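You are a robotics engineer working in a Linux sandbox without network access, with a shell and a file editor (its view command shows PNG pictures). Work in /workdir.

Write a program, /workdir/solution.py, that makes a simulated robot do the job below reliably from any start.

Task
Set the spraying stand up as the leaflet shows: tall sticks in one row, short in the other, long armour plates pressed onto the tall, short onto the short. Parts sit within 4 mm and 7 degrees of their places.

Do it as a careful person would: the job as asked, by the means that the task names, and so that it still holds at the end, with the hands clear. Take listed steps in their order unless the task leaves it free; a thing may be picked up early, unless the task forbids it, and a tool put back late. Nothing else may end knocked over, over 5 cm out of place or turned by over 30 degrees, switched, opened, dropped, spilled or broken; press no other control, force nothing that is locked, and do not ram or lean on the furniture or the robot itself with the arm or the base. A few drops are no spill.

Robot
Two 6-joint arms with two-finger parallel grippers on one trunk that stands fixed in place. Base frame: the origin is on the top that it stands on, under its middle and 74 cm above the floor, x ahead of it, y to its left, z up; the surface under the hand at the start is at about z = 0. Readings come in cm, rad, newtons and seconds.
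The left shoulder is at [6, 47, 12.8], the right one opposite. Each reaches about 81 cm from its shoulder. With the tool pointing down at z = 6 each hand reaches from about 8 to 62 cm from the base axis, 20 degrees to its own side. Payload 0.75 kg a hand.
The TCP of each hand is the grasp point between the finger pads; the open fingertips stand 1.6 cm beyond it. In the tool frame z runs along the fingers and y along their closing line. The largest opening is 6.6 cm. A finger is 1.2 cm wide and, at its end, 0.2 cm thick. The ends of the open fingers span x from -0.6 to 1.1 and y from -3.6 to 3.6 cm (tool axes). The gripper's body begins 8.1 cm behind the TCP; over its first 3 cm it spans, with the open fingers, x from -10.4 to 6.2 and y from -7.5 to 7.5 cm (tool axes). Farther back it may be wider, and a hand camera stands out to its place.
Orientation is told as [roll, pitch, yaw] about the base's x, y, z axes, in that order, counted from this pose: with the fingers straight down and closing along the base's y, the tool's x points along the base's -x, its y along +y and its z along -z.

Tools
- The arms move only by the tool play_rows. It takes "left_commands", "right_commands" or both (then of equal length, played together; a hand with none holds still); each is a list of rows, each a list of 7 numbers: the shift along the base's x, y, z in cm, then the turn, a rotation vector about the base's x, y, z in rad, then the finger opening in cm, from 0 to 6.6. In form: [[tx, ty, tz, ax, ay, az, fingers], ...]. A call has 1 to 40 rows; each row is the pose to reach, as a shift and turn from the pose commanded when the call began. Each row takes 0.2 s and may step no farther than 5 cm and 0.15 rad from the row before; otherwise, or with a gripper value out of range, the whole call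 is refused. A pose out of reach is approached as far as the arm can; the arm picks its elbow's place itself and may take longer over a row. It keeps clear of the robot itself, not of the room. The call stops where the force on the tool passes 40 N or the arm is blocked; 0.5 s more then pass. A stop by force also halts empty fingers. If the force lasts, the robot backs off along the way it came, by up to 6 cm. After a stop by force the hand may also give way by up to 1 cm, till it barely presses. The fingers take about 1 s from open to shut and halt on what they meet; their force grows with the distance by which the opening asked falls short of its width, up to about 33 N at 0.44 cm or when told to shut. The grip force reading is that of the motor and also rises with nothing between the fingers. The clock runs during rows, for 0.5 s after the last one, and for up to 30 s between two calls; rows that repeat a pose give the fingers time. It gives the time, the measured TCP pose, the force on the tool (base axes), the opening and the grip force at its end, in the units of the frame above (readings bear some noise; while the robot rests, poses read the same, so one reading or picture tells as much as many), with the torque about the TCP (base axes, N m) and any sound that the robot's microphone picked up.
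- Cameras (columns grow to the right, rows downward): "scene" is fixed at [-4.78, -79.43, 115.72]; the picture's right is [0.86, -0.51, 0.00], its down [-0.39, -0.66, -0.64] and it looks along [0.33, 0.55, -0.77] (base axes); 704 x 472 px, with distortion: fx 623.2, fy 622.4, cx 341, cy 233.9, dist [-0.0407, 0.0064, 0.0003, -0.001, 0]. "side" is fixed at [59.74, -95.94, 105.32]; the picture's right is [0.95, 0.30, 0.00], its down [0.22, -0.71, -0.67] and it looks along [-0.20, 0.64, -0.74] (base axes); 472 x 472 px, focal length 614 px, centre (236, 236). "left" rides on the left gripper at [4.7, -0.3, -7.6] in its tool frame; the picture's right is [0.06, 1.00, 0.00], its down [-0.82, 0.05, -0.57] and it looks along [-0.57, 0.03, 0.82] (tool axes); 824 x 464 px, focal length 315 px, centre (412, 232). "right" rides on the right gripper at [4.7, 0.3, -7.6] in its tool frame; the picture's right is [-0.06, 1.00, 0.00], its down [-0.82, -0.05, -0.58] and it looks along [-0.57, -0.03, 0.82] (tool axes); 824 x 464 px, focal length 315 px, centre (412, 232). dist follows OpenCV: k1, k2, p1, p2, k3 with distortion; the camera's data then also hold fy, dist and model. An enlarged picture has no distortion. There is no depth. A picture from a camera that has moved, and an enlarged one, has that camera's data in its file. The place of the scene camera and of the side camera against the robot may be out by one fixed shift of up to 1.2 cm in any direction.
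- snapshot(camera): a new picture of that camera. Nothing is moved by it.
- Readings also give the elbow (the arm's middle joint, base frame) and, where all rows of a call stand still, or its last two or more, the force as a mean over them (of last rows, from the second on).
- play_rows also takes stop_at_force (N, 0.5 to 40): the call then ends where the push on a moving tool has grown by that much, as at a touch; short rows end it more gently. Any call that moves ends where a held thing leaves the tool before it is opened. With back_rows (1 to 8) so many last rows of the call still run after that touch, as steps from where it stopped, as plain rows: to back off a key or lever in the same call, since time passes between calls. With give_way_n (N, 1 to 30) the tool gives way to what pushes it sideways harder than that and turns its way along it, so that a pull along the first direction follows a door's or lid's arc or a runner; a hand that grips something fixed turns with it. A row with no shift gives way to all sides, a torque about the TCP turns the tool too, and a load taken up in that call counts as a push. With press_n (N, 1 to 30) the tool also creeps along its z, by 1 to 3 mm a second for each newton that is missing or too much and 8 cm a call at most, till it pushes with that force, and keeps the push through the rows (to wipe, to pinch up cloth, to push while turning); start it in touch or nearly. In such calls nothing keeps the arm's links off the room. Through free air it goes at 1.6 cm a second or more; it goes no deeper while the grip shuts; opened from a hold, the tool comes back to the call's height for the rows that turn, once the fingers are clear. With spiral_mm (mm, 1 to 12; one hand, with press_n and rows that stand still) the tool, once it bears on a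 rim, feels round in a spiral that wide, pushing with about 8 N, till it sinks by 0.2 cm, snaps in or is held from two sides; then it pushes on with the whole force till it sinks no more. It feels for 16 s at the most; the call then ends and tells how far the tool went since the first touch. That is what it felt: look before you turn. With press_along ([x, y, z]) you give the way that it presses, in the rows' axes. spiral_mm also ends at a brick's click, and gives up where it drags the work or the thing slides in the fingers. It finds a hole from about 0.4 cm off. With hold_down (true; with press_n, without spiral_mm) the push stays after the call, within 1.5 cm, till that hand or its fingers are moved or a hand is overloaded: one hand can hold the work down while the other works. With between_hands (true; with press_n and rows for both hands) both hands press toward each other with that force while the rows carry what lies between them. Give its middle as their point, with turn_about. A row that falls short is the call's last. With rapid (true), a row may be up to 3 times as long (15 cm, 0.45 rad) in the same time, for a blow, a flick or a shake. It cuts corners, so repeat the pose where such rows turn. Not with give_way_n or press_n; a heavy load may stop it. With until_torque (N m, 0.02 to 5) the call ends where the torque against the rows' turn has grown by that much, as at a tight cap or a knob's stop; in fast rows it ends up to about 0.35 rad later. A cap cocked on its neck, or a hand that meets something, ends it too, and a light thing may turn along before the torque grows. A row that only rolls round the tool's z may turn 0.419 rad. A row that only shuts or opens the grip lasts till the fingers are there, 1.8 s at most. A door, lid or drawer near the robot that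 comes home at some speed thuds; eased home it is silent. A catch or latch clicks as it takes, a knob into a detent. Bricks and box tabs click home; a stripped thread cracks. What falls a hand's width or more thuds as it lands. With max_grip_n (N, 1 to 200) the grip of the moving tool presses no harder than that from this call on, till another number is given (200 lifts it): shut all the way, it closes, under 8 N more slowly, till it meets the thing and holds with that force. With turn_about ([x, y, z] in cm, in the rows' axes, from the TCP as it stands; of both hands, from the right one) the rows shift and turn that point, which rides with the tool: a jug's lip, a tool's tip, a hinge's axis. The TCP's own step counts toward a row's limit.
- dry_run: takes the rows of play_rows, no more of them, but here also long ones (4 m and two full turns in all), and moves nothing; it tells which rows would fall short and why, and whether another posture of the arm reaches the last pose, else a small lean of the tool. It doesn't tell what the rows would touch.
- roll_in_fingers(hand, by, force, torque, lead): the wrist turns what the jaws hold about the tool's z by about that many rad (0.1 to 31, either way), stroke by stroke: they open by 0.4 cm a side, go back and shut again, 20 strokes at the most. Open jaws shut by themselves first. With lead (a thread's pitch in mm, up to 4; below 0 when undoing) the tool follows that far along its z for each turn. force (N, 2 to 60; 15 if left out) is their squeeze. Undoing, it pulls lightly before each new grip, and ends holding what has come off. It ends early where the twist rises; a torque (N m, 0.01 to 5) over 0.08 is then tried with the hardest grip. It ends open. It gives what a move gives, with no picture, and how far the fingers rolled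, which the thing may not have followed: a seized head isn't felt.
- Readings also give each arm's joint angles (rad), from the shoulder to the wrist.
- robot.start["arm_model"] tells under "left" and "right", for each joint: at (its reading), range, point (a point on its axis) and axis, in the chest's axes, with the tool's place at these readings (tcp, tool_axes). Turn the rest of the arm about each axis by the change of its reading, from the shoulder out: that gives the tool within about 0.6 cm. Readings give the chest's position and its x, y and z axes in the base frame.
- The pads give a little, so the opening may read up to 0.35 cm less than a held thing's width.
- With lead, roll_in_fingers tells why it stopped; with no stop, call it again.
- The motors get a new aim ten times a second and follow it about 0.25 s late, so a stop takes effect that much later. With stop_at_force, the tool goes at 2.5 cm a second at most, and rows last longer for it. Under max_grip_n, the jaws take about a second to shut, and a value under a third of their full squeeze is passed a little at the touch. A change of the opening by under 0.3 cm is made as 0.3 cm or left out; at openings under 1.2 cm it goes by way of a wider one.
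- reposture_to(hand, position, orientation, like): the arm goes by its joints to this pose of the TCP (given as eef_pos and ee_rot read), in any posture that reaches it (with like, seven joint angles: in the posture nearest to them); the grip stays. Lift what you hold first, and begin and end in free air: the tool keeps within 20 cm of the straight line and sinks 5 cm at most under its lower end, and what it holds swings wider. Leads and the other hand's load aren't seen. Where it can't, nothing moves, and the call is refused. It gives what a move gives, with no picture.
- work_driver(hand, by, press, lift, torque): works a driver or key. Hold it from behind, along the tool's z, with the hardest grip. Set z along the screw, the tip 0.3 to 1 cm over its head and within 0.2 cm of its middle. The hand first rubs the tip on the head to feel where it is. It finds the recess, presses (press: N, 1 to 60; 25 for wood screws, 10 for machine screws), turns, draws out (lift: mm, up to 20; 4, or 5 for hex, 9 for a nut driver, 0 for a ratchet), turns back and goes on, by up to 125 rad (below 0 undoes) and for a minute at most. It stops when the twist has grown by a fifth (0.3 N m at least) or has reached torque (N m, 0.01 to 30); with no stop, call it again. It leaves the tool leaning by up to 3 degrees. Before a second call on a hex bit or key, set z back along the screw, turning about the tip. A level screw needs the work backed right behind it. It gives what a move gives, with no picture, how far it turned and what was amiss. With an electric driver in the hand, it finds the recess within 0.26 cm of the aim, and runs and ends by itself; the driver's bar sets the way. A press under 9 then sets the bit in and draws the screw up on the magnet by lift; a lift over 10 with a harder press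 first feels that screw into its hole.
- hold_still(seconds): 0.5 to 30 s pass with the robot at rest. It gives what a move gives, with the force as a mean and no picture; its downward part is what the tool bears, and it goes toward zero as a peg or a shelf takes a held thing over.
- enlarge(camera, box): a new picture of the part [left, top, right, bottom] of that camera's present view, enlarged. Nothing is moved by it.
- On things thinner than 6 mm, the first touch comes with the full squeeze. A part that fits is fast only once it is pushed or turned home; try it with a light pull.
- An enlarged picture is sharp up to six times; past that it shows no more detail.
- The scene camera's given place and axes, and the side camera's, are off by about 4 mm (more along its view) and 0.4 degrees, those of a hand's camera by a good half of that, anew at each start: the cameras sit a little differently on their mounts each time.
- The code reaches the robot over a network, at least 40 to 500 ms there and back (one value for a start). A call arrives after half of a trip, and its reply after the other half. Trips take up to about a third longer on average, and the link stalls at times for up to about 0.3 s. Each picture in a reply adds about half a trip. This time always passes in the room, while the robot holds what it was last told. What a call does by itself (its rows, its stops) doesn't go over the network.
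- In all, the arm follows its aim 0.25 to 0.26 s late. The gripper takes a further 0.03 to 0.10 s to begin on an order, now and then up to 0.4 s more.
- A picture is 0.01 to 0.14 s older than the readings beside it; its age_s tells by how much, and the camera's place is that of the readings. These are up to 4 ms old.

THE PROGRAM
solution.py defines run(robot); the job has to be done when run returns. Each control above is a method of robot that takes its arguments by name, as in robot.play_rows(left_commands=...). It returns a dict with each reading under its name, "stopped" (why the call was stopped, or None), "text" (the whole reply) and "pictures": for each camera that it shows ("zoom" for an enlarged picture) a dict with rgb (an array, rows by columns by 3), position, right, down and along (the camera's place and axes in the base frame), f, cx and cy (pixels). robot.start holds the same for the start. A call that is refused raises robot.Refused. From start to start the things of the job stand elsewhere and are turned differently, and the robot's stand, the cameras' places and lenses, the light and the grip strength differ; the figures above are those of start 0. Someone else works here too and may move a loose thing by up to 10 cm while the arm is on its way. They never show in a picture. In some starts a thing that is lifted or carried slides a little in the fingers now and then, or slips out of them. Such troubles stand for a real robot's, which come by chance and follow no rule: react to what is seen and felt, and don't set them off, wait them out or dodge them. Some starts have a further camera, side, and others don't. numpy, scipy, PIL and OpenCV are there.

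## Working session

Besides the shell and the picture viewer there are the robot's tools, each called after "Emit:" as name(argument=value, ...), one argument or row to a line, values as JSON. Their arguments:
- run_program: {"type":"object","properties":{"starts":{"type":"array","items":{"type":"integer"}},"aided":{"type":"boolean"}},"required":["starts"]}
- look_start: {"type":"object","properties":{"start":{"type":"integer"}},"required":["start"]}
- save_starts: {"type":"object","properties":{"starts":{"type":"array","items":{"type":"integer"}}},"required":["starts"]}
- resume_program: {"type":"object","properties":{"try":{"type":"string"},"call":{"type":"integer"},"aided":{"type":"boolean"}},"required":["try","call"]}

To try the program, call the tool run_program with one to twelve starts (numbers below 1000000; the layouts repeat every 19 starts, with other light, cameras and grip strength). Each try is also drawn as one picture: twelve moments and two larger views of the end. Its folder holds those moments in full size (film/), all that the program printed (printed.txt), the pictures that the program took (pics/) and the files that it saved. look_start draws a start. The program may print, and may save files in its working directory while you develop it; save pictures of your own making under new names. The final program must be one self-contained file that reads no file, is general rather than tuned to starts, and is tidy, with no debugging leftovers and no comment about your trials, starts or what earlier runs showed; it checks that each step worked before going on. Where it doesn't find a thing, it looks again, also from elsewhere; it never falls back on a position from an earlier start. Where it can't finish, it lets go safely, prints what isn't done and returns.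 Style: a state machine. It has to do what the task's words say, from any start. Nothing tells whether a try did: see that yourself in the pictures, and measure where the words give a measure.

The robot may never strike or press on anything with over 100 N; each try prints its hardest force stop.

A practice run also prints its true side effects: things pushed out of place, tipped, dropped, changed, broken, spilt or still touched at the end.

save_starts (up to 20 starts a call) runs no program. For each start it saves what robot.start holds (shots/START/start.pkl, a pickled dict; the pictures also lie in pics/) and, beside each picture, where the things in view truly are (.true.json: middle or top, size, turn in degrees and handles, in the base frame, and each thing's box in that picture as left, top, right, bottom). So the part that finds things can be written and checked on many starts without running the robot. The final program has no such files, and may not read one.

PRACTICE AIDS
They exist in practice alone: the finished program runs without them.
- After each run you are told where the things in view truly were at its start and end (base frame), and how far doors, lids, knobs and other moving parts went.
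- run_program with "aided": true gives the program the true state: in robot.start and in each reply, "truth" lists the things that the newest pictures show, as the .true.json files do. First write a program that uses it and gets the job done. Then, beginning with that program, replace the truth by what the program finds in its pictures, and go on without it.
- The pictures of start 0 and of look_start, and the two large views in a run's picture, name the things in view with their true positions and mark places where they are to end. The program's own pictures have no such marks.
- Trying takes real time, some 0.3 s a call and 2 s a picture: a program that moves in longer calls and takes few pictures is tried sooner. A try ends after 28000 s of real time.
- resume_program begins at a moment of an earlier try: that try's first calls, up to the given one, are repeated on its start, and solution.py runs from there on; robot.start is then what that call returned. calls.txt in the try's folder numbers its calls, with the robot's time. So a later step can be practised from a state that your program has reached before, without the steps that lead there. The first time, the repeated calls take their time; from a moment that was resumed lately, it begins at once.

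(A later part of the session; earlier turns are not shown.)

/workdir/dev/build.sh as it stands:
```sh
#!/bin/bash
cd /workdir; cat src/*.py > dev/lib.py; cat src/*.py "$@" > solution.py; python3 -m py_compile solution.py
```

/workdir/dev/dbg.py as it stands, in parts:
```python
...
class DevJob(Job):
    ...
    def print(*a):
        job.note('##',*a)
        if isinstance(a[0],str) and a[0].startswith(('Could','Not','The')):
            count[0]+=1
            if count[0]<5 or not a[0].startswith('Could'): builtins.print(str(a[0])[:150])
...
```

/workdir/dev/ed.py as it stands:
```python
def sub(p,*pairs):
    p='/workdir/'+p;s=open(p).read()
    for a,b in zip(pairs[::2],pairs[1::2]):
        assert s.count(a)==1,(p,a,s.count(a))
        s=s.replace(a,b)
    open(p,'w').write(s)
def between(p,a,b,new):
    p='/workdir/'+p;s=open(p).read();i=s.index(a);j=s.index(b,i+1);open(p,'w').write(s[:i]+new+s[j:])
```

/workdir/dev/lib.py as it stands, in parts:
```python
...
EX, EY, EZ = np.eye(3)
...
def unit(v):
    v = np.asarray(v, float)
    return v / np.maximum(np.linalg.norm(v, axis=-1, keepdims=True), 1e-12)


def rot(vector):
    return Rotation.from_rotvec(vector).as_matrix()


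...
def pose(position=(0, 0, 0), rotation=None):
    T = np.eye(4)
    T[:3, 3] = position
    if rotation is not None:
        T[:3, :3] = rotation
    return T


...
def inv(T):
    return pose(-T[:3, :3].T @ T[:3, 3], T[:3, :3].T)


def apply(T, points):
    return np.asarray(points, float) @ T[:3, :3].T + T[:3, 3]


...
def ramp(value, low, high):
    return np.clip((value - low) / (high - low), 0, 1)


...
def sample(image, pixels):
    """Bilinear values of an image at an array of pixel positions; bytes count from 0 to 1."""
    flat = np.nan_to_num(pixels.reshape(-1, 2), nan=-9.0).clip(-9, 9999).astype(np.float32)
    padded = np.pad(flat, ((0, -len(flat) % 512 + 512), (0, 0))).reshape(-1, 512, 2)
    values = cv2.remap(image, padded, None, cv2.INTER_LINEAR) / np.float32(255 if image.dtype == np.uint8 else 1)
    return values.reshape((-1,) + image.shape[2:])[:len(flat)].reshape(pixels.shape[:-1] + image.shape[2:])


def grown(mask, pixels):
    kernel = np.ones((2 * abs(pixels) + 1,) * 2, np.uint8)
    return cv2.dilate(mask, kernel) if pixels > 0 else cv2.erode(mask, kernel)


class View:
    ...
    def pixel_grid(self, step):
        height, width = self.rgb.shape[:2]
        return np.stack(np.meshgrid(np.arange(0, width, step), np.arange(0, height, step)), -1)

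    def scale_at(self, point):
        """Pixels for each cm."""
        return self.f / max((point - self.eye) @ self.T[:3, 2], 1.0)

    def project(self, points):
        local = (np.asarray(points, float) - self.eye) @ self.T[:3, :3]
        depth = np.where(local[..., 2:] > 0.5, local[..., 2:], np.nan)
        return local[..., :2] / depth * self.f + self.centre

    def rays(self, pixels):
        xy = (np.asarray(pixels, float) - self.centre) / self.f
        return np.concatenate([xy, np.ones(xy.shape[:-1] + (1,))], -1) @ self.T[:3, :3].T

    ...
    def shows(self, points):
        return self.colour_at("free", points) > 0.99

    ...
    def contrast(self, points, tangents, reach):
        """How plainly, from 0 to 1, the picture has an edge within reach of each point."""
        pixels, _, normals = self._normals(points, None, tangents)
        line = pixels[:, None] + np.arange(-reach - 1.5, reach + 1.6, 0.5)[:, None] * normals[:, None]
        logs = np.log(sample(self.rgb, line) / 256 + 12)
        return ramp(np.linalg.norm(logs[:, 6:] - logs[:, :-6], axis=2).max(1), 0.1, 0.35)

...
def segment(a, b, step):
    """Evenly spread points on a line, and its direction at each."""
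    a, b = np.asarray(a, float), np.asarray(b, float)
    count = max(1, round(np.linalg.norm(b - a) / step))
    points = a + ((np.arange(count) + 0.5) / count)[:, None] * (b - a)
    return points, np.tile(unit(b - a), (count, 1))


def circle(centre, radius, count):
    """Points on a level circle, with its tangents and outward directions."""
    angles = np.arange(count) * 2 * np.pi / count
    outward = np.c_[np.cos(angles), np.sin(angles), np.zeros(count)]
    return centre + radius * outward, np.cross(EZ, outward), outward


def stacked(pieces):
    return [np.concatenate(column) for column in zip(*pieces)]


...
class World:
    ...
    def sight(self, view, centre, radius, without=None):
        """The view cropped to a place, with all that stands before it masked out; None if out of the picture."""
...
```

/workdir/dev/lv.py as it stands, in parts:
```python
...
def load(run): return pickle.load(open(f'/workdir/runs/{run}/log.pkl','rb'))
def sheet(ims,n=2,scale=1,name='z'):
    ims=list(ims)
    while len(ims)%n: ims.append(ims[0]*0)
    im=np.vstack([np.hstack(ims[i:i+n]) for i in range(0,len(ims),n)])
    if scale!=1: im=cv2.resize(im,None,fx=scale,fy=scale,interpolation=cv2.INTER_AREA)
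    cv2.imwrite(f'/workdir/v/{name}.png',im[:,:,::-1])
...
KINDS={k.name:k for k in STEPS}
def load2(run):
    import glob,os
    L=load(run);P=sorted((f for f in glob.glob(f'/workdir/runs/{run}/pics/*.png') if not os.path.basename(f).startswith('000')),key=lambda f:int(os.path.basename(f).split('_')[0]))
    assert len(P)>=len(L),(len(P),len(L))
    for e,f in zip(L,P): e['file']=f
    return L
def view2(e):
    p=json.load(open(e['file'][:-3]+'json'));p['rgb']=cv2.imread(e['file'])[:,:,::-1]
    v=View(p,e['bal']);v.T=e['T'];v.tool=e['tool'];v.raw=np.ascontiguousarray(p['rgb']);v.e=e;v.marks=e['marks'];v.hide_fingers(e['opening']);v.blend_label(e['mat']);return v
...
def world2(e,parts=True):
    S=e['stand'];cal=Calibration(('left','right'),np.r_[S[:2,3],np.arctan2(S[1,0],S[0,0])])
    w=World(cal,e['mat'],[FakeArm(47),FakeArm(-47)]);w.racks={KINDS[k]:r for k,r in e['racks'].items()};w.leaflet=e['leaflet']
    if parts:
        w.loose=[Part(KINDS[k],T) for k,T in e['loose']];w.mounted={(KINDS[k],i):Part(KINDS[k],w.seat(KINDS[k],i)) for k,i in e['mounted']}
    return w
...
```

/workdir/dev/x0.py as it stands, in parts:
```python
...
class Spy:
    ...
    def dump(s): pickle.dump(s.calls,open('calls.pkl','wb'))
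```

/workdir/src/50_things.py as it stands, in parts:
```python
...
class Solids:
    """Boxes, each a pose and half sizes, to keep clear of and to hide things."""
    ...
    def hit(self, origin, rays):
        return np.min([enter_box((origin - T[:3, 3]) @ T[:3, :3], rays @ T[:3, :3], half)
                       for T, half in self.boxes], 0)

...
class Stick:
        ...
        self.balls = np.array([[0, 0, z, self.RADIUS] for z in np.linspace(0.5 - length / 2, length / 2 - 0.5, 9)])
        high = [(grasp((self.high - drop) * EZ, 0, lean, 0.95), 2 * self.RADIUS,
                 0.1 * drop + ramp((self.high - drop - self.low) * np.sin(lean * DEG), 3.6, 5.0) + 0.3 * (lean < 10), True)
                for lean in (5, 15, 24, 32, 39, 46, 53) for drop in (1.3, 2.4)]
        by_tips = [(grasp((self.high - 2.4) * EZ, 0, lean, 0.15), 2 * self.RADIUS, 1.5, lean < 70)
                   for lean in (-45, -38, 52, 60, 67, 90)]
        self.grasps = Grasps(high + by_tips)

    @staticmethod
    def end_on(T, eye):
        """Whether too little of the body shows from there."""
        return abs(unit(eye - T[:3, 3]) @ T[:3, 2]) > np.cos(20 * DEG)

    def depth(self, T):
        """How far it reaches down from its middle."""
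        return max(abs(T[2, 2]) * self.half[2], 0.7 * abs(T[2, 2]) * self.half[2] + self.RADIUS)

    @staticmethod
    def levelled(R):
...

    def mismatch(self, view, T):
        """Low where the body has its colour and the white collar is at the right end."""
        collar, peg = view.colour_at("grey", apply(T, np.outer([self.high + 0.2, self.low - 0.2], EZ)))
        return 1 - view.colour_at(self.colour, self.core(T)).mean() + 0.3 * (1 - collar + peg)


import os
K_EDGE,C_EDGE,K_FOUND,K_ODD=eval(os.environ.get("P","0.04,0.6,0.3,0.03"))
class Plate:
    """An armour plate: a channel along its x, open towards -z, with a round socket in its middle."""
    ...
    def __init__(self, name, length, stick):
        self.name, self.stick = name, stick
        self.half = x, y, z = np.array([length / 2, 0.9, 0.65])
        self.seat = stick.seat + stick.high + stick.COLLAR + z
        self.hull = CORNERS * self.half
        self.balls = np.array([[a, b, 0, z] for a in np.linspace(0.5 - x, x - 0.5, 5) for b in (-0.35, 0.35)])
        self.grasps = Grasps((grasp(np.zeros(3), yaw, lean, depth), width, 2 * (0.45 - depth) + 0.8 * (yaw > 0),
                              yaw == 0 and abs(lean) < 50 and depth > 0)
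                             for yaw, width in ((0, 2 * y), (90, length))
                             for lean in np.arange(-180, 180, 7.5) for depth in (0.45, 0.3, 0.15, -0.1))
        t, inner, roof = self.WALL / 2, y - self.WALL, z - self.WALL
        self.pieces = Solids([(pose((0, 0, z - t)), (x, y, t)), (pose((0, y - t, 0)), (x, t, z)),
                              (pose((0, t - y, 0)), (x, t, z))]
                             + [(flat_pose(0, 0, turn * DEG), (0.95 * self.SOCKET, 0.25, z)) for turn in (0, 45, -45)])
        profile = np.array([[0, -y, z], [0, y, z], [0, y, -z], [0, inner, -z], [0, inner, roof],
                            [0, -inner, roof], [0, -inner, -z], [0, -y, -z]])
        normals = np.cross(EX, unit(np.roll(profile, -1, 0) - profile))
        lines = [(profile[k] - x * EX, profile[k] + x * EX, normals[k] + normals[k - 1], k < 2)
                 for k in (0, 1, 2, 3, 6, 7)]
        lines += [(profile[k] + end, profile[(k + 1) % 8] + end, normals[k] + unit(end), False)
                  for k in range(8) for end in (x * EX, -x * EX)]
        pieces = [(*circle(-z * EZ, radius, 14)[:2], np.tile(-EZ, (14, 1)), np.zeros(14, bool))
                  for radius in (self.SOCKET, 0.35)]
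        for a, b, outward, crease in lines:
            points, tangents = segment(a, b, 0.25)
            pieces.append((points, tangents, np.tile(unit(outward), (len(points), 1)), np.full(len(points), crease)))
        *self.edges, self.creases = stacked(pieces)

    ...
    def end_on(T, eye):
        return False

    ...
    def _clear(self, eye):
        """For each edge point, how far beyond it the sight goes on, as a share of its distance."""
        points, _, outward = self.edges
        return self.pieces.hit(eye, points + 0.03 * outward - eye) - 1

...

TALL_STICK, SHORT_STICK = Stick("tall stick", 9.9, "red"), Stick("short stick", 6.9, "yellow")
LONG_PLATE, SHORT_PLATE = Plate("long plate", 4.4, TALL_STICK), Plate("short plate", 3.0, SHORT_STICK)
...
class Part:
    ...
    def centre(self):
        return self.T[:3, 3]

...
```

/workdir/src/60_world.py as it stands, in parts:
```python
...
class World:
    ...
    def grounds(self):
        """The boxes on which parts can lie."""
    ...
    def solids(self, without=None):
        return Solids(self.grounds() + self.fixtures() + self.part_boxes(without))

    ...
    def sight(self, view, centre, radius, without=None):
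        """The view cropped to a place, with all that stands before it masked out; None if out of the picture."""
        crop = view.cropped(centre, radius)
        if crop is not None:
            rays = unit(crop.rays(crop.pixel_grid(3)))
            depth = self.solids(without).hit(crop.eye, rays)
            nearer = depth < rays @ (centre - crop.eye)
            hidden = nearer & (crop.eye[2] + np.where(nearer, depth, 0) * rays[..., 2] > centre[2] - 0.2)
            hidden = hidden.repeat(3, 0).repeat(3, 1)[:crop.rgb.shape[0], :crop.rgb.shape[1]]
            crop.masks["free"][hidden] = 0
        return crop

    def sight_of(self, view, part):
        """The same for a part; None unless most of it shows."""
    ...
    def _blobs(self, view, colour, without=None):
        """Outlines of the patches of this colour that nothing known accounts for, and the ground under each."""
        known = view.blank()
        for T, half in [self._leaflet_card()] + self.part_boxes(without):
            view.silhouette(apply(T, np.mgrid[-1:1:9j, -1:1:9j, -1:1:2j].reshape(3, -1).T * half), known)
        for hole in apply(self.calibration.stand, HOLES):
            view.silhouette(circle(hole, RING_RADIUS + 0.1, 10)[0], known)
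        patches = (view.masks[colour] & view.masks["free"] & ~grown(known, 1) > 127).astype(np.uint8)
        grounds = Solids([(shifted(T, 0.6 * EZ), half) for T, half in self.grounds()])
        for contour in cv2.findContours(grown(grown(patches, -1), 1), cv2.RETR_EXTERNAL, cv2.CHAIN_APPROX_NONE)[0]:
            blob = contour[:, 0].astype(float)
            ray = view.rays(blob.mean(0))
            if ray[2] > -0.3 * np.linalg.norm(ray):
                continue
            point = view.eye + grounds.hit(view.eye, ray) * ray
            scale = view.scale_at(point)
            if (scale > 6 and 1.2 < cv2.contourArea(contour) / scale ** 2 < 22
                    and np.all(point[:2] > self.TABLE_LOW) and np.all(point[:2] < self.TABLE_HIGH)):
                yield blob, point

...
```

```bash
cd /workdir/dev; cat lv.py; echo ------; cat e1.py; echo -----; cat e4.py; echo -----; cat dbg.py; cat stop.py; cat ed.py
```

```text
import pickle,numpy as np,sys,cv2,json,time
sys.path.insert(0,'/workdir/dev')
from lib import *
np.set_printoptions(precision=2,suppress=True,linewidth=200)
def mkview(e):
    v=View(e['p'],e['bal']);v.T=e['T'];v.tool=e['tool'];v.raw=e['p']['rgb'];v.tag=e.get('tag','');v.e=e
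    if e['p']['f']<400: v.hide_fingers(e['opening'])
    return v
def load(run): return pickle.load(open(f'/workdir/runs/{run}/log.pkl','rb'))
def sheet(ims,n=2,scale=1,name='z'):
    ims=list(ims)
    while len(ims)%n: ims.append(ims[0]*0)
    im=np.vstack([np.hstack(ims[i:i+n]) for i in range(0,len(ims),n)])
    if scale!=1: im=cv2.resize(im,None,fx=scale,fy=scale,interpolation=cv2.INTER_AREA)
    cv2.imwrite(f'/workdir/v/{name}.png',im[:,:,::-1])
def drawbox(im,v,T,half,col=(0,255,0),k=1,o=(0,0)):
    import itertools
    C=np.array(list(itertools.product((-1,1),repeat=3)))
    for i in range(8):
        for j in range(i):
            if np.abs(C[i]-C[j]).sum()==2:
                p=(v.project(apply(T,np.linspace(C[i],C[j],12)*half))-o+0.5)*k-0.5;p=p[np.isfinite(p).all(1)&(np.abs(p)<5000).all(1)]
                if len(p)>1: cv2.polylines(im,[(p*16).astype(np.int32)],False,col,1,cv2.LINE_AA,4)
def truth(s):
    import re
    out=[];on=False
    for l in open('/workdir/v/a1.txt'):
        if l.startswith('start'): on=int(l.split()[1])==s%19;continue
        if on:
            m=re.match(r'\s*(\w+) .*?(\w+) (\[.*?\]) (\[.*?\]) (\S+) (\S+)',l);out.append((m[1]+' '+m[2],np.array(eval(m[3])),float(m[5]),float(m[6]),eval(m[4])))
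    return out
def mkworld(L):
    S=L[-1]['stand'];cal=Calibration(('left','right'),np.r_[S[:2,3],np.arctan2(S[1,0],S[0,0])])
    return World(cal,L[0]['mat'],[(6,47,0),(6,-47,0)])
KINDS={k.name:k for k in STEPS}
def load2(run):
    import glob,os
    L=load(run);P=sorted((f for f in glob.glob(f'/workdir/runs/{run}/pics/*.png') if not os.path.basename(f).startswith('000')),key=lambda f:int(os.path.basename(f).split('_')[0]))
    assert len(P)>=len(L),(len(P),len(L))
    for e,f in zip(L,P): e['file']=f
    return L
def view2(e):
    p=json.load(open(e['file'][:-3]+'json'));p['rgb']=cv2.imread(e['file'])[:,:,::-1]
    v=View(p,e['bal']);v.T=e['T'];v.tool=e['tool'];v.raw=np.ascontiguousarray(p['rgb']);v.e=e;v.marks=e['marks'];v.hide_fingers(e['opening']);v.blend_label(e['mat']);return v
class FakeArm:
    def __init__(s,y): s.kin=type('K',(),dict(shoulder=np.array([6,y,12.8])))
def world2(e,parts=True):
    S=e['stand'];cal=Calibration(('left','right'),np.r_[S[:2,3],np.arctan2(S[1,0],S[0,0])])
    w=World(cal,e['mat'],[FakeArm(47),FakeArm(-47)]);w.racks={KINDS[k]:r for k,r in e['racks'].items()};w.leaflet=e['leaflet']
    if parts:
        w.loose=[Part(KINDS[k],T) for k,T in e['loose']];w.mounted={(KINDS[k],i):Part(KINDS[k],w.seat(KINDS[k],i)) for k,i in e['mounted']}
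    return w
def to_true(e,start):
    T=truth(start);m=np.mean([t[1][:2] for t in T if 'stick' in t[0]],0)-[8.65,0]
    return flat_pose(*m,0)@inv(e['mat'])
def tname(t): n=t['name'].split();return n[0]+' '+n[-1]
def crop_draw(v,centre,half,k,draw):
    c=v.project(centre);o=np.maximum((c-half).astype(int),0);im=np.zeros((2*half,2*half,3),np.uint8);a=v.raw[o[1]:o[1]+2*half,o[0]:o[0]+2*half];im[:a.shape[0],:a.shape[1]]=a
    im=cv2.resize(im,None,fx=k,fy=k,interpolation=cv2.INTER_CUBIC)
    def dots(P,col):
        for p in v.project(P):
            if np.isfinite(p).all(): cv2.circle(im,tuple(((p-o+.5)*k-.5).round().astype(int)),1,col,-1)
    draw(dots);return im
def outline_pts(kind,T,v): return apply(T,kind.outline(apply(inv(T),v.eye))[0])

def plot(x,y,c=None,xr=None,yr=None,title='',w=300,h=300):
    x,y=np.asarray(x,float),np.asarray(y,float);xr=xr or (np.nanmin(x),np.nanmax(x)+1e-9);yr=yr or (np.nanmin(y),np.nanmax(y)+1e-9)
    im=np.full((h,w,3),255,np.uint8);X=lambda v:int((v-xr[0])/(xr[1]-xr[0])*(w-1));Y=lambda v:int((yr[1]-v)/(yr[1]-yr[0])*(h-1))
    for v in np.linspace(*yr,9): cv2.line(im,(0,Y(v)),(w,Y(v)),(220,220,220))
    cv2.line(im,(X(0),0),(X(0),h),(150,150,150));cv2.line(im,(0,Y(0)),(w,Y(0)),(150,150,150));cv2.rectangle(im,(0,0),(w-1,h-1),(0,0,0))
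    c=np.zeros(len(x)) if c is None else np.asarray(c,float);c=(c-c.min())/(np.ptp(c)+1e-9)
    for a,b,k in zip(x,y,c):
        if np.isfinite(a+b): cv2.circle(im,(X(a),Y(np.clip(b,*yr))),2,(int(255*k),60,int(255-255*k)),-1)
    cv2.putText(im,f'{title} y{yr[0]:.3g}..{yr[1]:.3g}',(4,14),0,0.45,(0,0,0),1,cv2.LINE_AA);return im
class FakeRobot:
    def __init__(s,n): s.start=pickle.load(open(f'/workdir/shots/{n%19}/start.pkl','rb'))
def world3(e,st):
    """world with real arms at a log entry"""
    w=world2(e);w.calibration.x=e['x'].copy();r=FakeRobot(st);w.arms=[Arm(r,h,w.calibration) for h in('left','right')]
    for a in w.arms: a.q=a.kin.inverse(pose(a.kin.shoulder+(27,0,11),tool_rotation(0,10*DEG)))
    a=w.arms[e['arm']=='right'];a.q=e['q'];a.opening=e['opening'];return w,a
def yl(T):
    z=T[:3,2];y=T[:3,1];h=np.arctan2(-y[0],y[1]);d=np.array([np.cos(h),np.sin(h),0]);return f'{h/DEG:.0f}/{np.arctan2(z@d,-z[2])/DEG:.0f}'
------
from lv import *
import multiprocessing as mp,collections
# fresh detection of plates in single views vs truth
RUNS=[('016_start2',2),('016_start5',5),('016_start9',9),('016_start3',3),('016_start1',1),('016_start6',6),('015_start0',0)]
def one(a):
    run,st,i,e=a;v=view2(e);w=world2(e);W=to_true(e,st);out=[]
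    w.loose=[p for p in w.loose if isinstance(p.kind,Stick)]
    T=[t for t in (e['truth'] or []) if 'plate' in t['name'] and t['centre'][2]<5]
    w._cover=lambda v:None;w.scan(v);got=[p for p in w.loose if isinstance(p.kind,Plate)];used=set()
    for t in T:
        c=apply(inv(W),t['centre']);sc=v.scale_at(c)
        near=[p for p in got if np.linalg.norm(p.centre-c)<1.2]
        s=w.sight(v,c,3.0);vis=s is not None and s.shows(c+CORNERS*[1.6,1.6,.6]).mean()>.99
        if near:
            p=near[0];used.add(p);tilt=np.degrees(np.arccos(p.T[2,2]));yaw=np.degrees(np.arctan2(p.T[1,0],p.T[0,0]))
            r='kind' if p.kind.name!=tname(t) else 'att' if abs(tilt-t['tilt'])>15 else 'pose' if abs((yaw-t['yaw']+90)%180-90)>6 or np.linalg.norm(p.centre-c)>.5 else 'ok'
            if r=='ok' and t['tilt']==90: r='ok+' if np.sin(np.arctan2(p.T[1,2],p.T[0,2])-np.radians(t['yaw']))>0 else 'ok-'
            out.append((run,i,r,sc,t['tilt'],tuple(t['centre']),p.kind.name,p.T))
        elif vis and sc>6: out.append((run,i,'miss',sc,t['tilt'],tuple(t['centre']),tname(t),pose(c)))
    for p in got:
        if p not in used and not any(np.linalg.norm(apply(W,p.centre)-t[1])<1.2 for t in truth(st)): out.append((run,i,'phantom',v.scale_at(p.centre),-1,tuple(p.centre.round(1)),p.kind.name,p.T))
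    return out
def show(rows,name='z',n=6):
    ims=[];C={}
    for run,i,r,sc,tilt,c,k,T in rows:
        C.setdefault(run,None);C[run]=C[run] or load2(run);v=view2(C[run][i]);h=int(max(3.6*sc,25))
        im=cv2.resize(crop_draw(v,T[:3,3],h,max(1,round(110/h)),lambda d:d(outline_pts(KINDS[k],T,v),(0,255,0)) if r!='miss' else None),(220,220))
        cv2.putText(im,f'{run[-2:]} {i} {r} s{sc:.0f} t{tilt} {k[0]}',(2,12),0,0.42,(255,0,255),1,cv2.LINE_AA);ims.append(im)
    sheet(ims,n,name=name)
if __name__=='__main__':
    jobs=[]
    for run,st in RUNS:
        L=load2(run);jobs+=[(run,st,i,e) for i,e in enumerate(L) if e['marks'] and not e['hold'] and i>=12 and e['truth'] is not None]
    with mp.Pool(2) as P: R=sum(P.map(one,jobs,8),[])
    pickle.dump(R,open('/workdir/v/e1.pkl','wb'))
    for lo,hi in((6,9),(9,14),(14,99)):
        for name,f in(('flat',lambda t:t==0),('tilt',lambda t:0<t<60),('side',lambda t:t>=60),('ph',lambda t:t<0)):
            print(lo,hi,name,dict(collections.Counter(r[2][:2] if r[2][:2]=='ok' else r[2] for r in R if lo<=r[3]<hi and f(r[4]))))
    S=collections.defaultdict(collections.Counter)
    for r in R:
        if r[2] in('ok+','ok-'): S[r[0][-2:],r[5]][r[2]]+=1
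    print({k:(v['ok+'],v['ok-']) for k,v in S.items()})
-----
from e1 import *
R=pickle.load(open('/workdir/v/e1.pkl','rb'));ims=[];C={}
TRUE={(27.7,-5.2):'-',(24.5,0.0):'-',(24.4,4.9):'-',(47.1,38.3):'-',(47.0,-1.7):'?',(13.7,-30.7):'+',(22.6,0.1):'-',(47.0,17.8):'-'}
for run,i,r,sc,tilt,c,k,T in R:
    if r in('ok+','ok-') and TRUE.get(c[:2],r[2])!=r[2]:
        C.setdefault(run,None);C[run]=C[run] or load2(run);e=C[run][i];v=view2(e);w=world2(e,False);kind=KINDS[k];s=w.sight(v,T[:3,3],3.);out=[]
        for U in(T,T@pose(rotation=rot(EX*np.pi))):
            f=w.fit_resting(kind,U,[s]);out.append('%.2f/%.2f'%(kind.mismatch(s,f.T),f.found))
        h=int(3.0*sc);im=cv2.resize(crop_draw(v,T[:3,3],h,max(1,round(110/h)),lambda d:None),(220,220))
        op=(T[:3,2]@(v.eye-T[:3,3]))<0
        cv2.putText(im,f'{run[-1]} {i} {r} {"open" if op else "shut"}',(2,12),0,0.42,(255,0,255),1,cv2.LINE_AA);cv2.putText(im,' '.join(out),(2,26),0,0.42,(255,0,255),1,cv2.LINE_AA);ims.append(im)
sheet(ims[:18],6)
-----


import pickle,time,traceback,builtins
np.set_printoptions(precision=2,suppress=True,linewidth=200)
class Spy:
    def __init__(s,robot): s.r=robot; s.calls=[]; s.start=robot.start; s.Refused=robot.Refused; s.last=robot.start
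    def __getattr__(s,n):
        f=getattr(s.r,n)
        def g(**k):
            r=f(**k); s.last=r; s.calls.append((n,k,{a:b for a,b in r.items() if a not in('pictures','text')})); return r
        return g
class DevJob(Job):
    STOP=None
    def __init__(s,robot):
        super().__init__(robot);s.log=[];s.f=open('trace.txt','w');s.state=None;s.t0=time.time()
    def note(s,*a): builtins.print(*a,file=s.f,flush=True)
    def step(s,state):
        s.state=state;t=time.process_time();n=len(s.robot.calls)
        new=super().step(state)
        x=''
        if state is State.CHOOSE and new is State.APPROACH:
            l=s.leg;x=f'{l.arm.name} {l.part.kind.name} {l.part.centre} up{l.part.T[2,:3]} w{l.width} -> {l.place.mount[1] if l.place.mount else l.place.T[:3,3]} cost {l.cost:.1f} z{(l.part.T@l.grasp)[:3,2]}'
        if state in(State.ORIENT,State.SEARCH) and s.world: x=str([s.world.missing(k) for k in STEPS])
        if s.hold and hasattr(s.hold,'fit'): x+=f' hold {s.hold.T[:3,3]} found {s.hold.fit.found:.2f} seen {s.hold.fit.seen:.2f} miss {np.array(s.miss())}'
        if state is State.CHECK and s.place.mount in s.world.mounted: x=str(offset(s.world.seat(*s.place.mount),s.world.mounted[s.place.mount].T)*[1,1,1,57,57,57])+str(s.world.mounted[s.place.mount].home)
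        s.note(f"{state.name}>{new.name} call {n}-{len(s.robot.calls)} look {len(s.log)} t {s.robot.last.get('t')} cpu {time.process_time()-t:.1f} {x}")
        if s.STOP and s.STOP(s): return State.FINISH
        return new
    def look(s):
        v=super().look();w=s.world;h=s.hold
        s.log.append(dict(state=s.state.name,call=len(s.robot.calls),arm=s.arm.name,T=v.T,tool=v.tool,q=s.arm.q,opening=s.arm.opening,marks=v.marks,stand=w.calibration.stand,mat=w.mat,bal=s.balance[s.arm.name],
            racks={k.name:r for k,r in w.racks.items()},leaflet=w.leaflet,loose=[(p.kind.name,p.T) for p in w.loose],mounted=[(k.name,i) for k,i in w.mounted],hold=h and (h.kind.name,h.T,h.width),
            target=s.leg and (s.leg.part.kind.name,s.leg.part.T),truth=s.robot.last.get('truth'),x=w.calibration.x.copy()))
        return v
def run(robot):
    global print
    job=DevJob(Spy(robot));count=[0]
    def print(*a):
        job.note('##',*a)
        if isinstance(a[0],str) and a[0].startswith(('Could','Not','The')):
            count[0]+=1
            if count[0]<5 or not a[0].startswith('Could'): builtins.print(str(a[0])[:150])
    try: job.run()
    except Exception: builtins.print(traceback.format_exc()[-700:]);job.note(traceback.format_exc())
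    finally:
        pickle.dump(job.log,open('log.pkl','wb'));pickle.dump(job.robot.calls,open('calls.pkl','wb'));job.f.close()
        builtins.print('real',round(time.time()-job.t0),'cpu',round(time.process_time()),'troubles',job.troubles)
Job.MAX_TROUBLES=5
def sub(p,*pairs):
    p='/workdir/'+p;s=open(p).read()
    for a,b in zip(pairs[::2],pairs[1::2]):
        assert s.count(a)==1,(p,a,s.count(a))
        s=s.replace(a,b)
    open(p,'w').write(s)
def between(p,a,b,new):
    p='/workdir/'+p;s=open(p).read();i=s.index(a);j=s.index(b,i+1);open(p,'w').write(s[:i]+new+s[j:])
```

```bash
cd /workdir/dev; cat b4.py; echo -----; cat e3.py; echo ----; cat e2.py; ls ../runs
```

```text
from lv import *
from b3 import true_world,Fake
def simulate(n,w=None,verbose=True,noise=0,seed=0):
    w=w or true_world(n);job=Job(Fake(n%19));job.world=w;rng=np.random.default_rng(seed);out=[];legs=0;worst=0
    for a in w.arms: a.q=a.kin.inverse(pose(a.kin.shoulder+(27,0,11),tool_rotation(0,10*DEG)))
    if noise:
        for p in w.loose:
            if isinstance(p.kind,Plate): p.T=shifted(p.T,np.r_[rng.normal(0,noise,2),0])
        for k in w.racks: w.racks[k]=shifted(w.racks[k],np.r_[rng.normal(0,noise,2),0])
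    for _ in range(45):
        kind=next((k for k in STEPS if w.open_places(k)),None)
        if kind is None: break
        leg=job.blocked_later() or job.next_leg(kind)
        if leg is None: out.append('STUCK '+str([p.centre for p in w.loose if p.kind is kind]));break
        legs+=1;worst=max(worst,leg.cost)
        if isinstance(leg.part.kind,Plate) and (not leg.place.mount or leg.cost>5):
            out.append(f"{leg.part.kind.name[0]}:{leg.arm.name[0]}({leg.part.centre[0]:.0f},{leg.part.centre[1]:.0f}){yl(leg.part.T@leg.grasp)}{'L' if leg.width>2 else ''}>{leg.place.mount[1] if leg.place.mount else 'm'} c{leg.cost:.1f}")
        if leg.place.mount: w.loose.remove(leg.part);leg.part.T=leg.place.T;w.mounted[leg.place.mount]=leg.part
        else: leg.part.T=leg.place.T
    if verbose: print(n,'legs',legs,' | '.join(out),flush=True)
    return out
if __name__=='__main__':
    for n in map(int,sys.argv[1:]): simulate(n)
-----
from e1 import *
R=pickle.load(open('/workdir/v/e1.pkl','rb'));rng=np.random.default_rng(0)
def pick(f,n): x=[r for r in R if f(r)];return [x[i] for i in rng.permutation(len(x))[:n]]
show((pick(lambda r:r[2]=='phantom',int(sys.argv[1]))+pick(lambda r:r[2]=='miss' and r[3]>9,int(sys.argv[2]))+pick(lambda r:r[2] in('kind','att','pose') and r[3]>9,int(sys.argv[3])))[:30])
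----
from lv import *
from e1 import RUNS
import multiprocessing as mp
# in-hand plate fits vs truth
class A: pass
def one(a):
    run,st,i,e=a;v=view2(e);w=world2(e);W=to_true(e,st);kind=KINDS[e['hold'][0]];arm=A();arm.tool=v.tool;arm.opening=e['opening']
    rng=np.random.default_rng(i);out=[]
    ts=[t for t in e['truth'] or [] if tname(t)==kind.name]
    if not ts: return []
    t=min(ts,key=lambda t:np.linalg.norm(apply(W,v.tool[:3,3])-t['centre']))
    for k in range(2):
        T0=e['hold'][1] if k==0 else Hold.PADS@pose((rng.normal(0,.25),0,rng.normal(0,.25)),rot(EY*rng.normal(0,7)*DEG))@inv(Hold.PADS)@e['hold'][1]
        h=Hold(arm,Part(kind,v.tool@T0),e['hold'][2]);fr=v.masks['free'];ok=h.measure(v,w);v.masks['free']=fr;T=W@v.tool@h.T
        foot=apply(T,-kind.half*EZ);err=T[:3,3]-t['centre']
        out.append((run,i,k,ok,h.fit.found,*(v.tool[:3,:3].T@err),np.degrees(np.arccos(T[2,2]))-t['tilt'],(np.degrees(np.arctan2(T[1,0],T[0,0]))-t['yaw']+90)%180-90,h.T))
    return out
if __name__=='__main__':
    jobs=[]
    for run,st in RUNS:
        L=load2(run);jobs+=[(run,st,i,e) for i,e in enumerate(L) if e['hold'] and 'plate' in e['hold'][0] and e['marks']]
    with mp.Pool(2) as P: R=sum(P.map(one,jobs,8),[])
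    pickle.dump(R,open('/workdir/v/e2.pkl','wb'))
    for k in(0,1):
        X=np.array([r[3:10] for r in R if r[2]==k],float);print(k,len(X),'ok',X[:,0].mean().round(3),'found',np.percentile(X[:,1],[0,5,25,50]),'mean',X[:,2:].mean(0),'sd',X[:,2:].std(0),'p98',np.percentile(np.abs(X[:,2:]),98,axis=0))
    D=np.array([offset(a[10],b[10]) for a,b in zip(R[::2],R[1::2])])*[1,1,1,57,57,57];print('repeat p90',np.percentile(np.abs(D),90,axis=0),'max',np.abs(D).max(0))
002_start0
003_start0
004_start0
004_start19
005_start0
005_start3
005_start9
006_start0
006_start3
007_start0
008_start3
009_start3
010_start3
011_start3
012_start3
013_start0
013_start6
014_start0
014_start6
015_start0
015_start6
016_start1
016_start2
016_start3
016_start5
016_start6
016_start9
017_start6
017_start9
```

```bash
cd /workdir/dev; ./build.sh; cat > f1.py <<'E'
from e1 import *
R=pickle.load(open('/workdir/v/e1.pkl','rb'));C={};out=[]
TRUE={(27.7,-5.2):'-',(24.5,0.0):'-',(24.4,4.9):'-',(47.1,38.3):'-',(47.0,-1.7):'+',(13.7,-30.7):'+',(22.6,0.1):'-',(47.0,17.8):'-'}
import collections
print(collections.Counter((r[0][-1],r[5][:2],r[4]) for r in R if r[2][:2]=='ok' and r[4]>60))
R=[r for r in R if r[2][:2]=='ok' and (r[4]>60 or hash(r[:2])%3==0)]
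R.sort(key=lambda r:r[:2]);last=None
for run,i,r,sc,tilt,c,k,T in R:
    if tilt==90 and c[:2] not in TRUE: continue
    C.setdefault(run,None);C[run]=C[run] or load2(run);e=C[run][i]
    if last!=(run,i): v=view2(e);w=world2(e,False);last=(run,i)
    kind=KINDS[k];s=w.sight(v,T[:3,3],3.)
    if tilt==90 and TRUE[c[:2]]!=r[2]: T=T@pose(rotation=rot(EX*np.pi))
    eye=apply(inv(T),v.eye);sg=np.sign(eye[2]);g=np.stack(np.meshgrid(np.linspace(-1.3,1.3,53),np.linspace(-.9,.9,37),[sg*.65]),-1)[:,:,0]
    P=apply(T,g);img=sample(s.rgb,s.project(P))/256;fr=s.shows(P)
    a,b=s.project(apply(T,[[0,.9,sg*.65],[0,-.9,sg*.65]]));d=unit(s.project(apply(T,[1,0,sg*.65]))-s.project(apply(T,[0,0,sg*.65])));hgt=abs((a-b)@[d[1],-d[0]])
    out.append(dict(run=run,i=i,open=sg<0,tilt=tilt,sc=sc,h=hgt,img=img,free=fr,c=c))
pickle.dump(out,open('/workdir/v/f1.pkl','wb'))
ims=[]
for op in (True,False):
    X=sorted([o for o in out if o['open']==op and o['tilt']>60],key=lambda o:o['h']);print(op,len(X))
    for j in np.linspace(0,len(X)-1,40).astype(int):
        o=X[j];im=o['img']*(150/np.percentile(o['img'],70));im=cv2.resize(im.clip(0,255).astype(np.uint8),(130,90));cv2.putText(im,f"{o['h']:.0f} s{o['sc']:.0f} {o['run'][-1]}/{o['i']}",(2,10),0,0.38,(255,0,255),1,cv2.LINE_AA);ims.append(im)
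sheet(ims,10)
E
time python3 f1.py
```

```text
Counter({('9', (13.7, -30.7), 90): 17, ('5', (47.1, 38.3), 90): 14, ('2', (24.4, 4.9), 90): 7, ('2', (27.7, -5.2), 90): 5, ('5', (22.6, 0.1), 90): 5, ('9', (47.0, -1.7), 90): 5, ('2', (24.5, 0.0), 90): 4, ('2', (27.3, -4.8), 180): 3, ('5', (47.0, 17.8), 90): 3, ('5', (50.1, 25.5), 90): 1, ('5', (50.3, 25.9), 90): 1})
True 25
False 38
real	0m5.684s
user	0m4.988s
sys	0m0.860s
```

View /workdir/v/z.png

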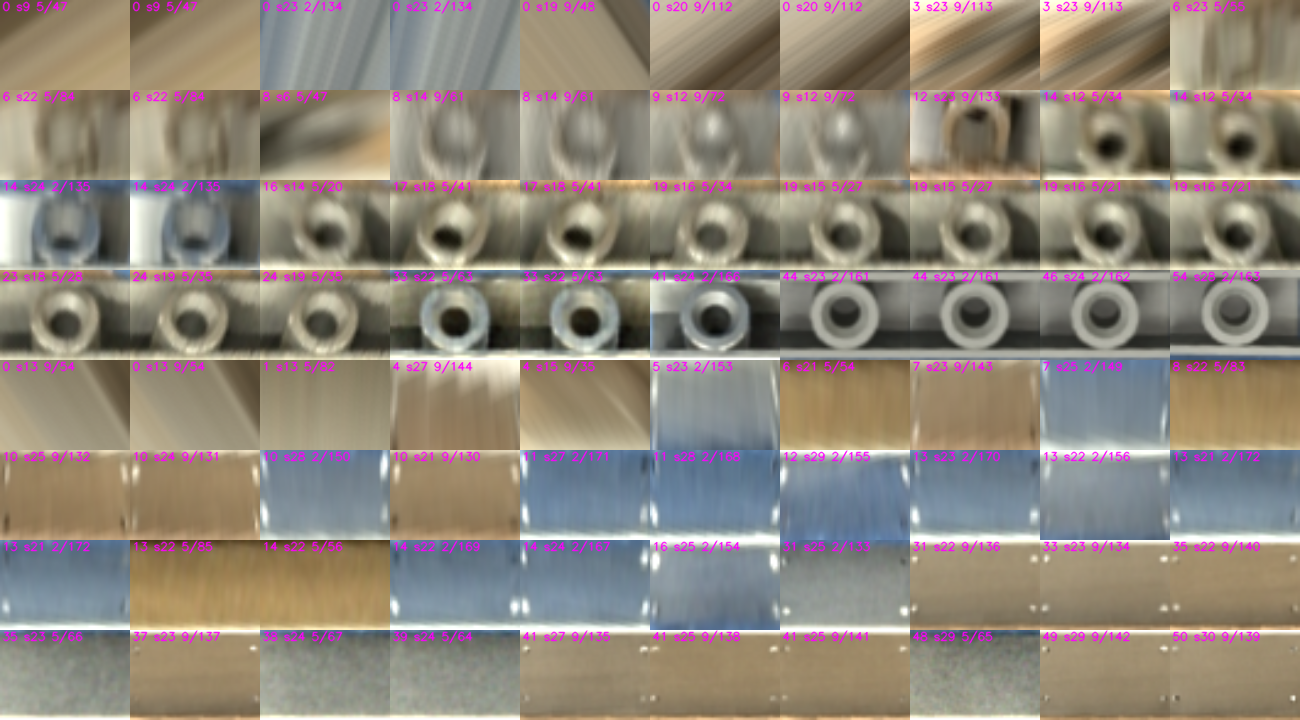

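```bash
cd /workdir/dev; cat > f2.py <<'E'
from lv import *
O=pickle.load(open('/workdir/v/f1.pkl','rb'))
def rough(o):
    L=np.log(o['img'][7:30:2,6:47:2].mean(2)+12);x=np.linspace(-1,1,L.shape[1])
    L=L-L.mean(1,keepdims=True);L=L-np.outer(L@x/(x@x),x);return L.std()
for op in(True,False):
    X=sorted([o for o in O if o['open']==op and o['tilt']>60],key=lambda o:o['h']);print(op,' '.join(f"{o['h']:.0f}:{rough(o):.3f}" for o in X))
X=[o for o in O if o['tilt']<60];r=np.array([rough(o) for o in X]);print(len(X),np.percentile(r,[5,50,90,97,100]),[(round(o['h']),round(k,2),o['free'].mean().round(2)) for o,k in zip(X,r) if k>.05])
E
python3 f2.py
```

```text
True 0:0.036 0:0.057 0:0.081 0:0.091 3:0.124 6:0.096 6:0.108 8:0.094 8:0.100 9:0.098 12:0.206 14:0.237 14:0.180 16:0.243 17:0.254 19:0.204 19:0.285 19:0.311 23:0.303 24:0.271 33:0.340 41:0.381 44:0.416 46:0.358 54:0.327
False 0:0.058 1:0.016 4:0.042 4:0.037 5:0.018 6:0.018 7:0.013 7:0.014 8:0.014 10:0.013 10:0.010 10:0.013 10:0.009 11:0.016 11:0.013 12:0.018 13:0.012 13:0.014 13:0.013 13:0.017 14:0.015 14:0.015 14:0.012 16:0.022 31:0.014 31:0.006 33:0.007 35:0.008 35:0.025 37:0.008 38:0.026 39:0.023 41:0.016 41:0.008 41:0.008 48:0.031 49:0.009 50:0.008
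98 [0.   0.01 0.03 0.07 0.3 ] [(40, np.float64(0.05), np.float64(1.0)), (52, np.float64(0.07), np.float64(1.0)), (24, np.float64(0.3), np.float64(0.64)), (52, np.float64(0.09), np.float64(1.0)), (52, np.float64(0.07), np.float64(1.0))]
```

```bash
cd /workdir/dev; cat > ed1.py <<'E'
from ed import *
sub('src/50_things.py','''import os
K_EDGE,C_EDGE,K_FOUND,K_ODD=eval(os.environ.get("P","0.04,0.6,0.3,0.03"))
''','')
between('src/50_things.py','        lines = [(profile[k] - x * EX','    @staticmethod\n    def end_on(T, eye):\n        return False','''        lines = [(profile[k] - x * EX, profile[k] + x * EX, normals[k] + normals[k - 1], k < 2, k not in (3, 6))
                 for k in (0, 1, 2, 3, 6, 7)]
        lines += [(profile[k] + end, profile[(k + 1) % 8] + end, normals[k] + unit(end), False, k in (0, 1, 7))
                  for k in range(8) for end in (x * EX, -x * EX)]
        pieces = [(*circle(-z * EZ, self.SOCKET, 14)[:2], np.tile(-EZ, (14, 1)), *np.zeros((2, 14), bool))]
        for a, b, outward, *flags in lines:
            points, tangents = segment(a, b, 0.25)
            pieces.append((points, tangents, np.tile(unit(outward), (len(points), 1)), *np.tile(flags, (len(points), 1)).T))
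        *self.edges, self.creases, self.outer = stacked(pieces)

''')
between('src/50_things.py','''    def mismatch(self, view, T):
        """Low where the edges''','TALL_STICK, SHORT_STICK =','''    def _wrong_face(self, view, T):
        """Above zero where a smooth face shows in place of the socket, or the other way round."""
        facing = np.sign(apply(inv(T), view.eye)[2])
        along = np.linspace(-1, 1, 21)
        points = apply(T, [[(x, y, facing * self.half[2]) for x in along] for y in np.linspace(-0.55, 0.55, 7)])
        pixels = view.project(points)
        if not view.shows(points).all():
            return 0.0
        light = np.log(sample(view.rgb, pixels).mean(2) / 256 + 12)
        light = light - light.mean(1, keepdims=True) - np.outer(light @ along / (along @ along), along)
        across, (dx, dy) = pixels[-1, 10] - pixels[0, 10], unit(pixels[3, -1] - pixels[3, 0])
        return facing * (ramp(light.std(), 0.03, 0.1) - 0.5) * ramp(abs(across @ (dy, -dx)), 2.5, 6)

    def mismatch(self, view, T):
        """Low where the edges that should show do so, the plate covers no ground and nothing round it is grey."""
        scale, eye = view.scale_at(T[:3, 3]), apply(inv(T), view.eye)
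        step = max(1, int(scale / 10))
        grey, mat, wood, dark, free, bare = (view.masks[name][::step, ::step] / 255
                                             for name in ("grey", "mat", "wood", "dark", "free", "bare"))
        covered = np.isfinite(self.pieces.hit(eye, view.rays(view.pixel_grid(step)) @ T[:3, :3]))
        area = np.sum(np.where(covered, np.maximum(mat, wood) * (1 - dark), grey * bare) * free) * (step / scale) ** 2
        points, tangents = (column[self.outer & (self._clear(eye) > 0)] for column in self.edges[:2])
        points, tangents = apply(T, points), tangents @ T[:3, :3].T
        lengths = np.linalg.norm(view.project(points + 0.25 * tangents) - view.project(points), axis=1) / scale
        edges = np.nansum((C_EDGE - view.contrast(points, tangents, round(0.02 * scale))) * lengths * view.shows(points))
        return area / 8 + K_EDGE * edges + K_FACE * self._wrong_face(view, T)


import os
K_EDGE,C_EDGE,K_FOUND,K_ODD,K_FACE=eval(os.environ.get("P","0.05,0.6,0.3,0.03,0.25"))
''')
between('src/60_world.py','''            depth = self.solids(without).hit(crop.eye, rays)''','        return crop\n','''            depth = self.solids(without).hit(crop.eye, rays)
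            nearer = depth < rays @ (centre - crop.eye)
            hidden = nearer & (crop.eye[2] + np.where(nearer, depth, 0) * rays[..., 2] > centre[2] - 0.2)
            bare = depth >= Solids(self.grounds()).hit(crop.eye, rays)
            hidden, bare = (mask.repeat(3, 0).repeat(3, 1)[:crop.rgb.shape[0], :crop.rgb.shape[1]] for mask in (hidden, bare))
            crop.masks["free"][hidden] = 0
            crop.masks["bare"] = grown(bare.astype(np.uint8) * 255, -3)
''')
sub('src/60_world.py','1.2 < cv2.contourArea','0.7 < cv2.contourArea')
E
python3 ed1.py; ./build.sh; time python3 e1.py; python3 e3.py 18 4 8
```

```text
6 9 flat {'kind': 1, 'miss': 3, 'ok': 12, 'att': 1}
6 9 tilt {}
6 9 side {'kind': 1, 'pose': 1}
6 9 ph {'phantom': 4}
9 14 flat {'kind': 7, 'ok': 60, 'pose': 2, 'miss': 3, 'att': 1}
9 14 tilt {'ok': 1}
9 14 side {'kind': 2, 'ok': 6, 'pose': 1}
9 14 ph {'phantom': 17}
14 99 flat {'ok': 204, 'att': 3, 'kind': 2, 'pose': 1}
14 99 tilt {'att': 1, 'ok': 6}
14 99 side {'ok': 58, 'miss': 4, 'att': 1, 'kind': 1}
14 99 ph {'phantom': 23}
{('t2', (27.7, -5.2, 1.7)): (1, 4), ('t2', (24.5, 0.0, 1.7)): (0, 4), ('t2', (24.4, 4.9, 1.7)): (0, 7), ('t5', (47.1, 38.3, 0.9)): (1, 12), ('t5', (47.0, 17.8, 0.9)): (0, 2), ('t5', (50.1, 25.5, 0.9)): (0, 1), ('t5', (50.3, 25.9, 0.9)): (0, 1), ('t5', (22.6, 0.1, 1.7)): (0, 5), ('t9', (47.0, -1.7, 0.9)): (5, 1), ('t9', (13.7, -30.7, 0.9)): (16, 1)}
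real	2m25.744s
user	4m46.531s
sys	0m2.250s
```

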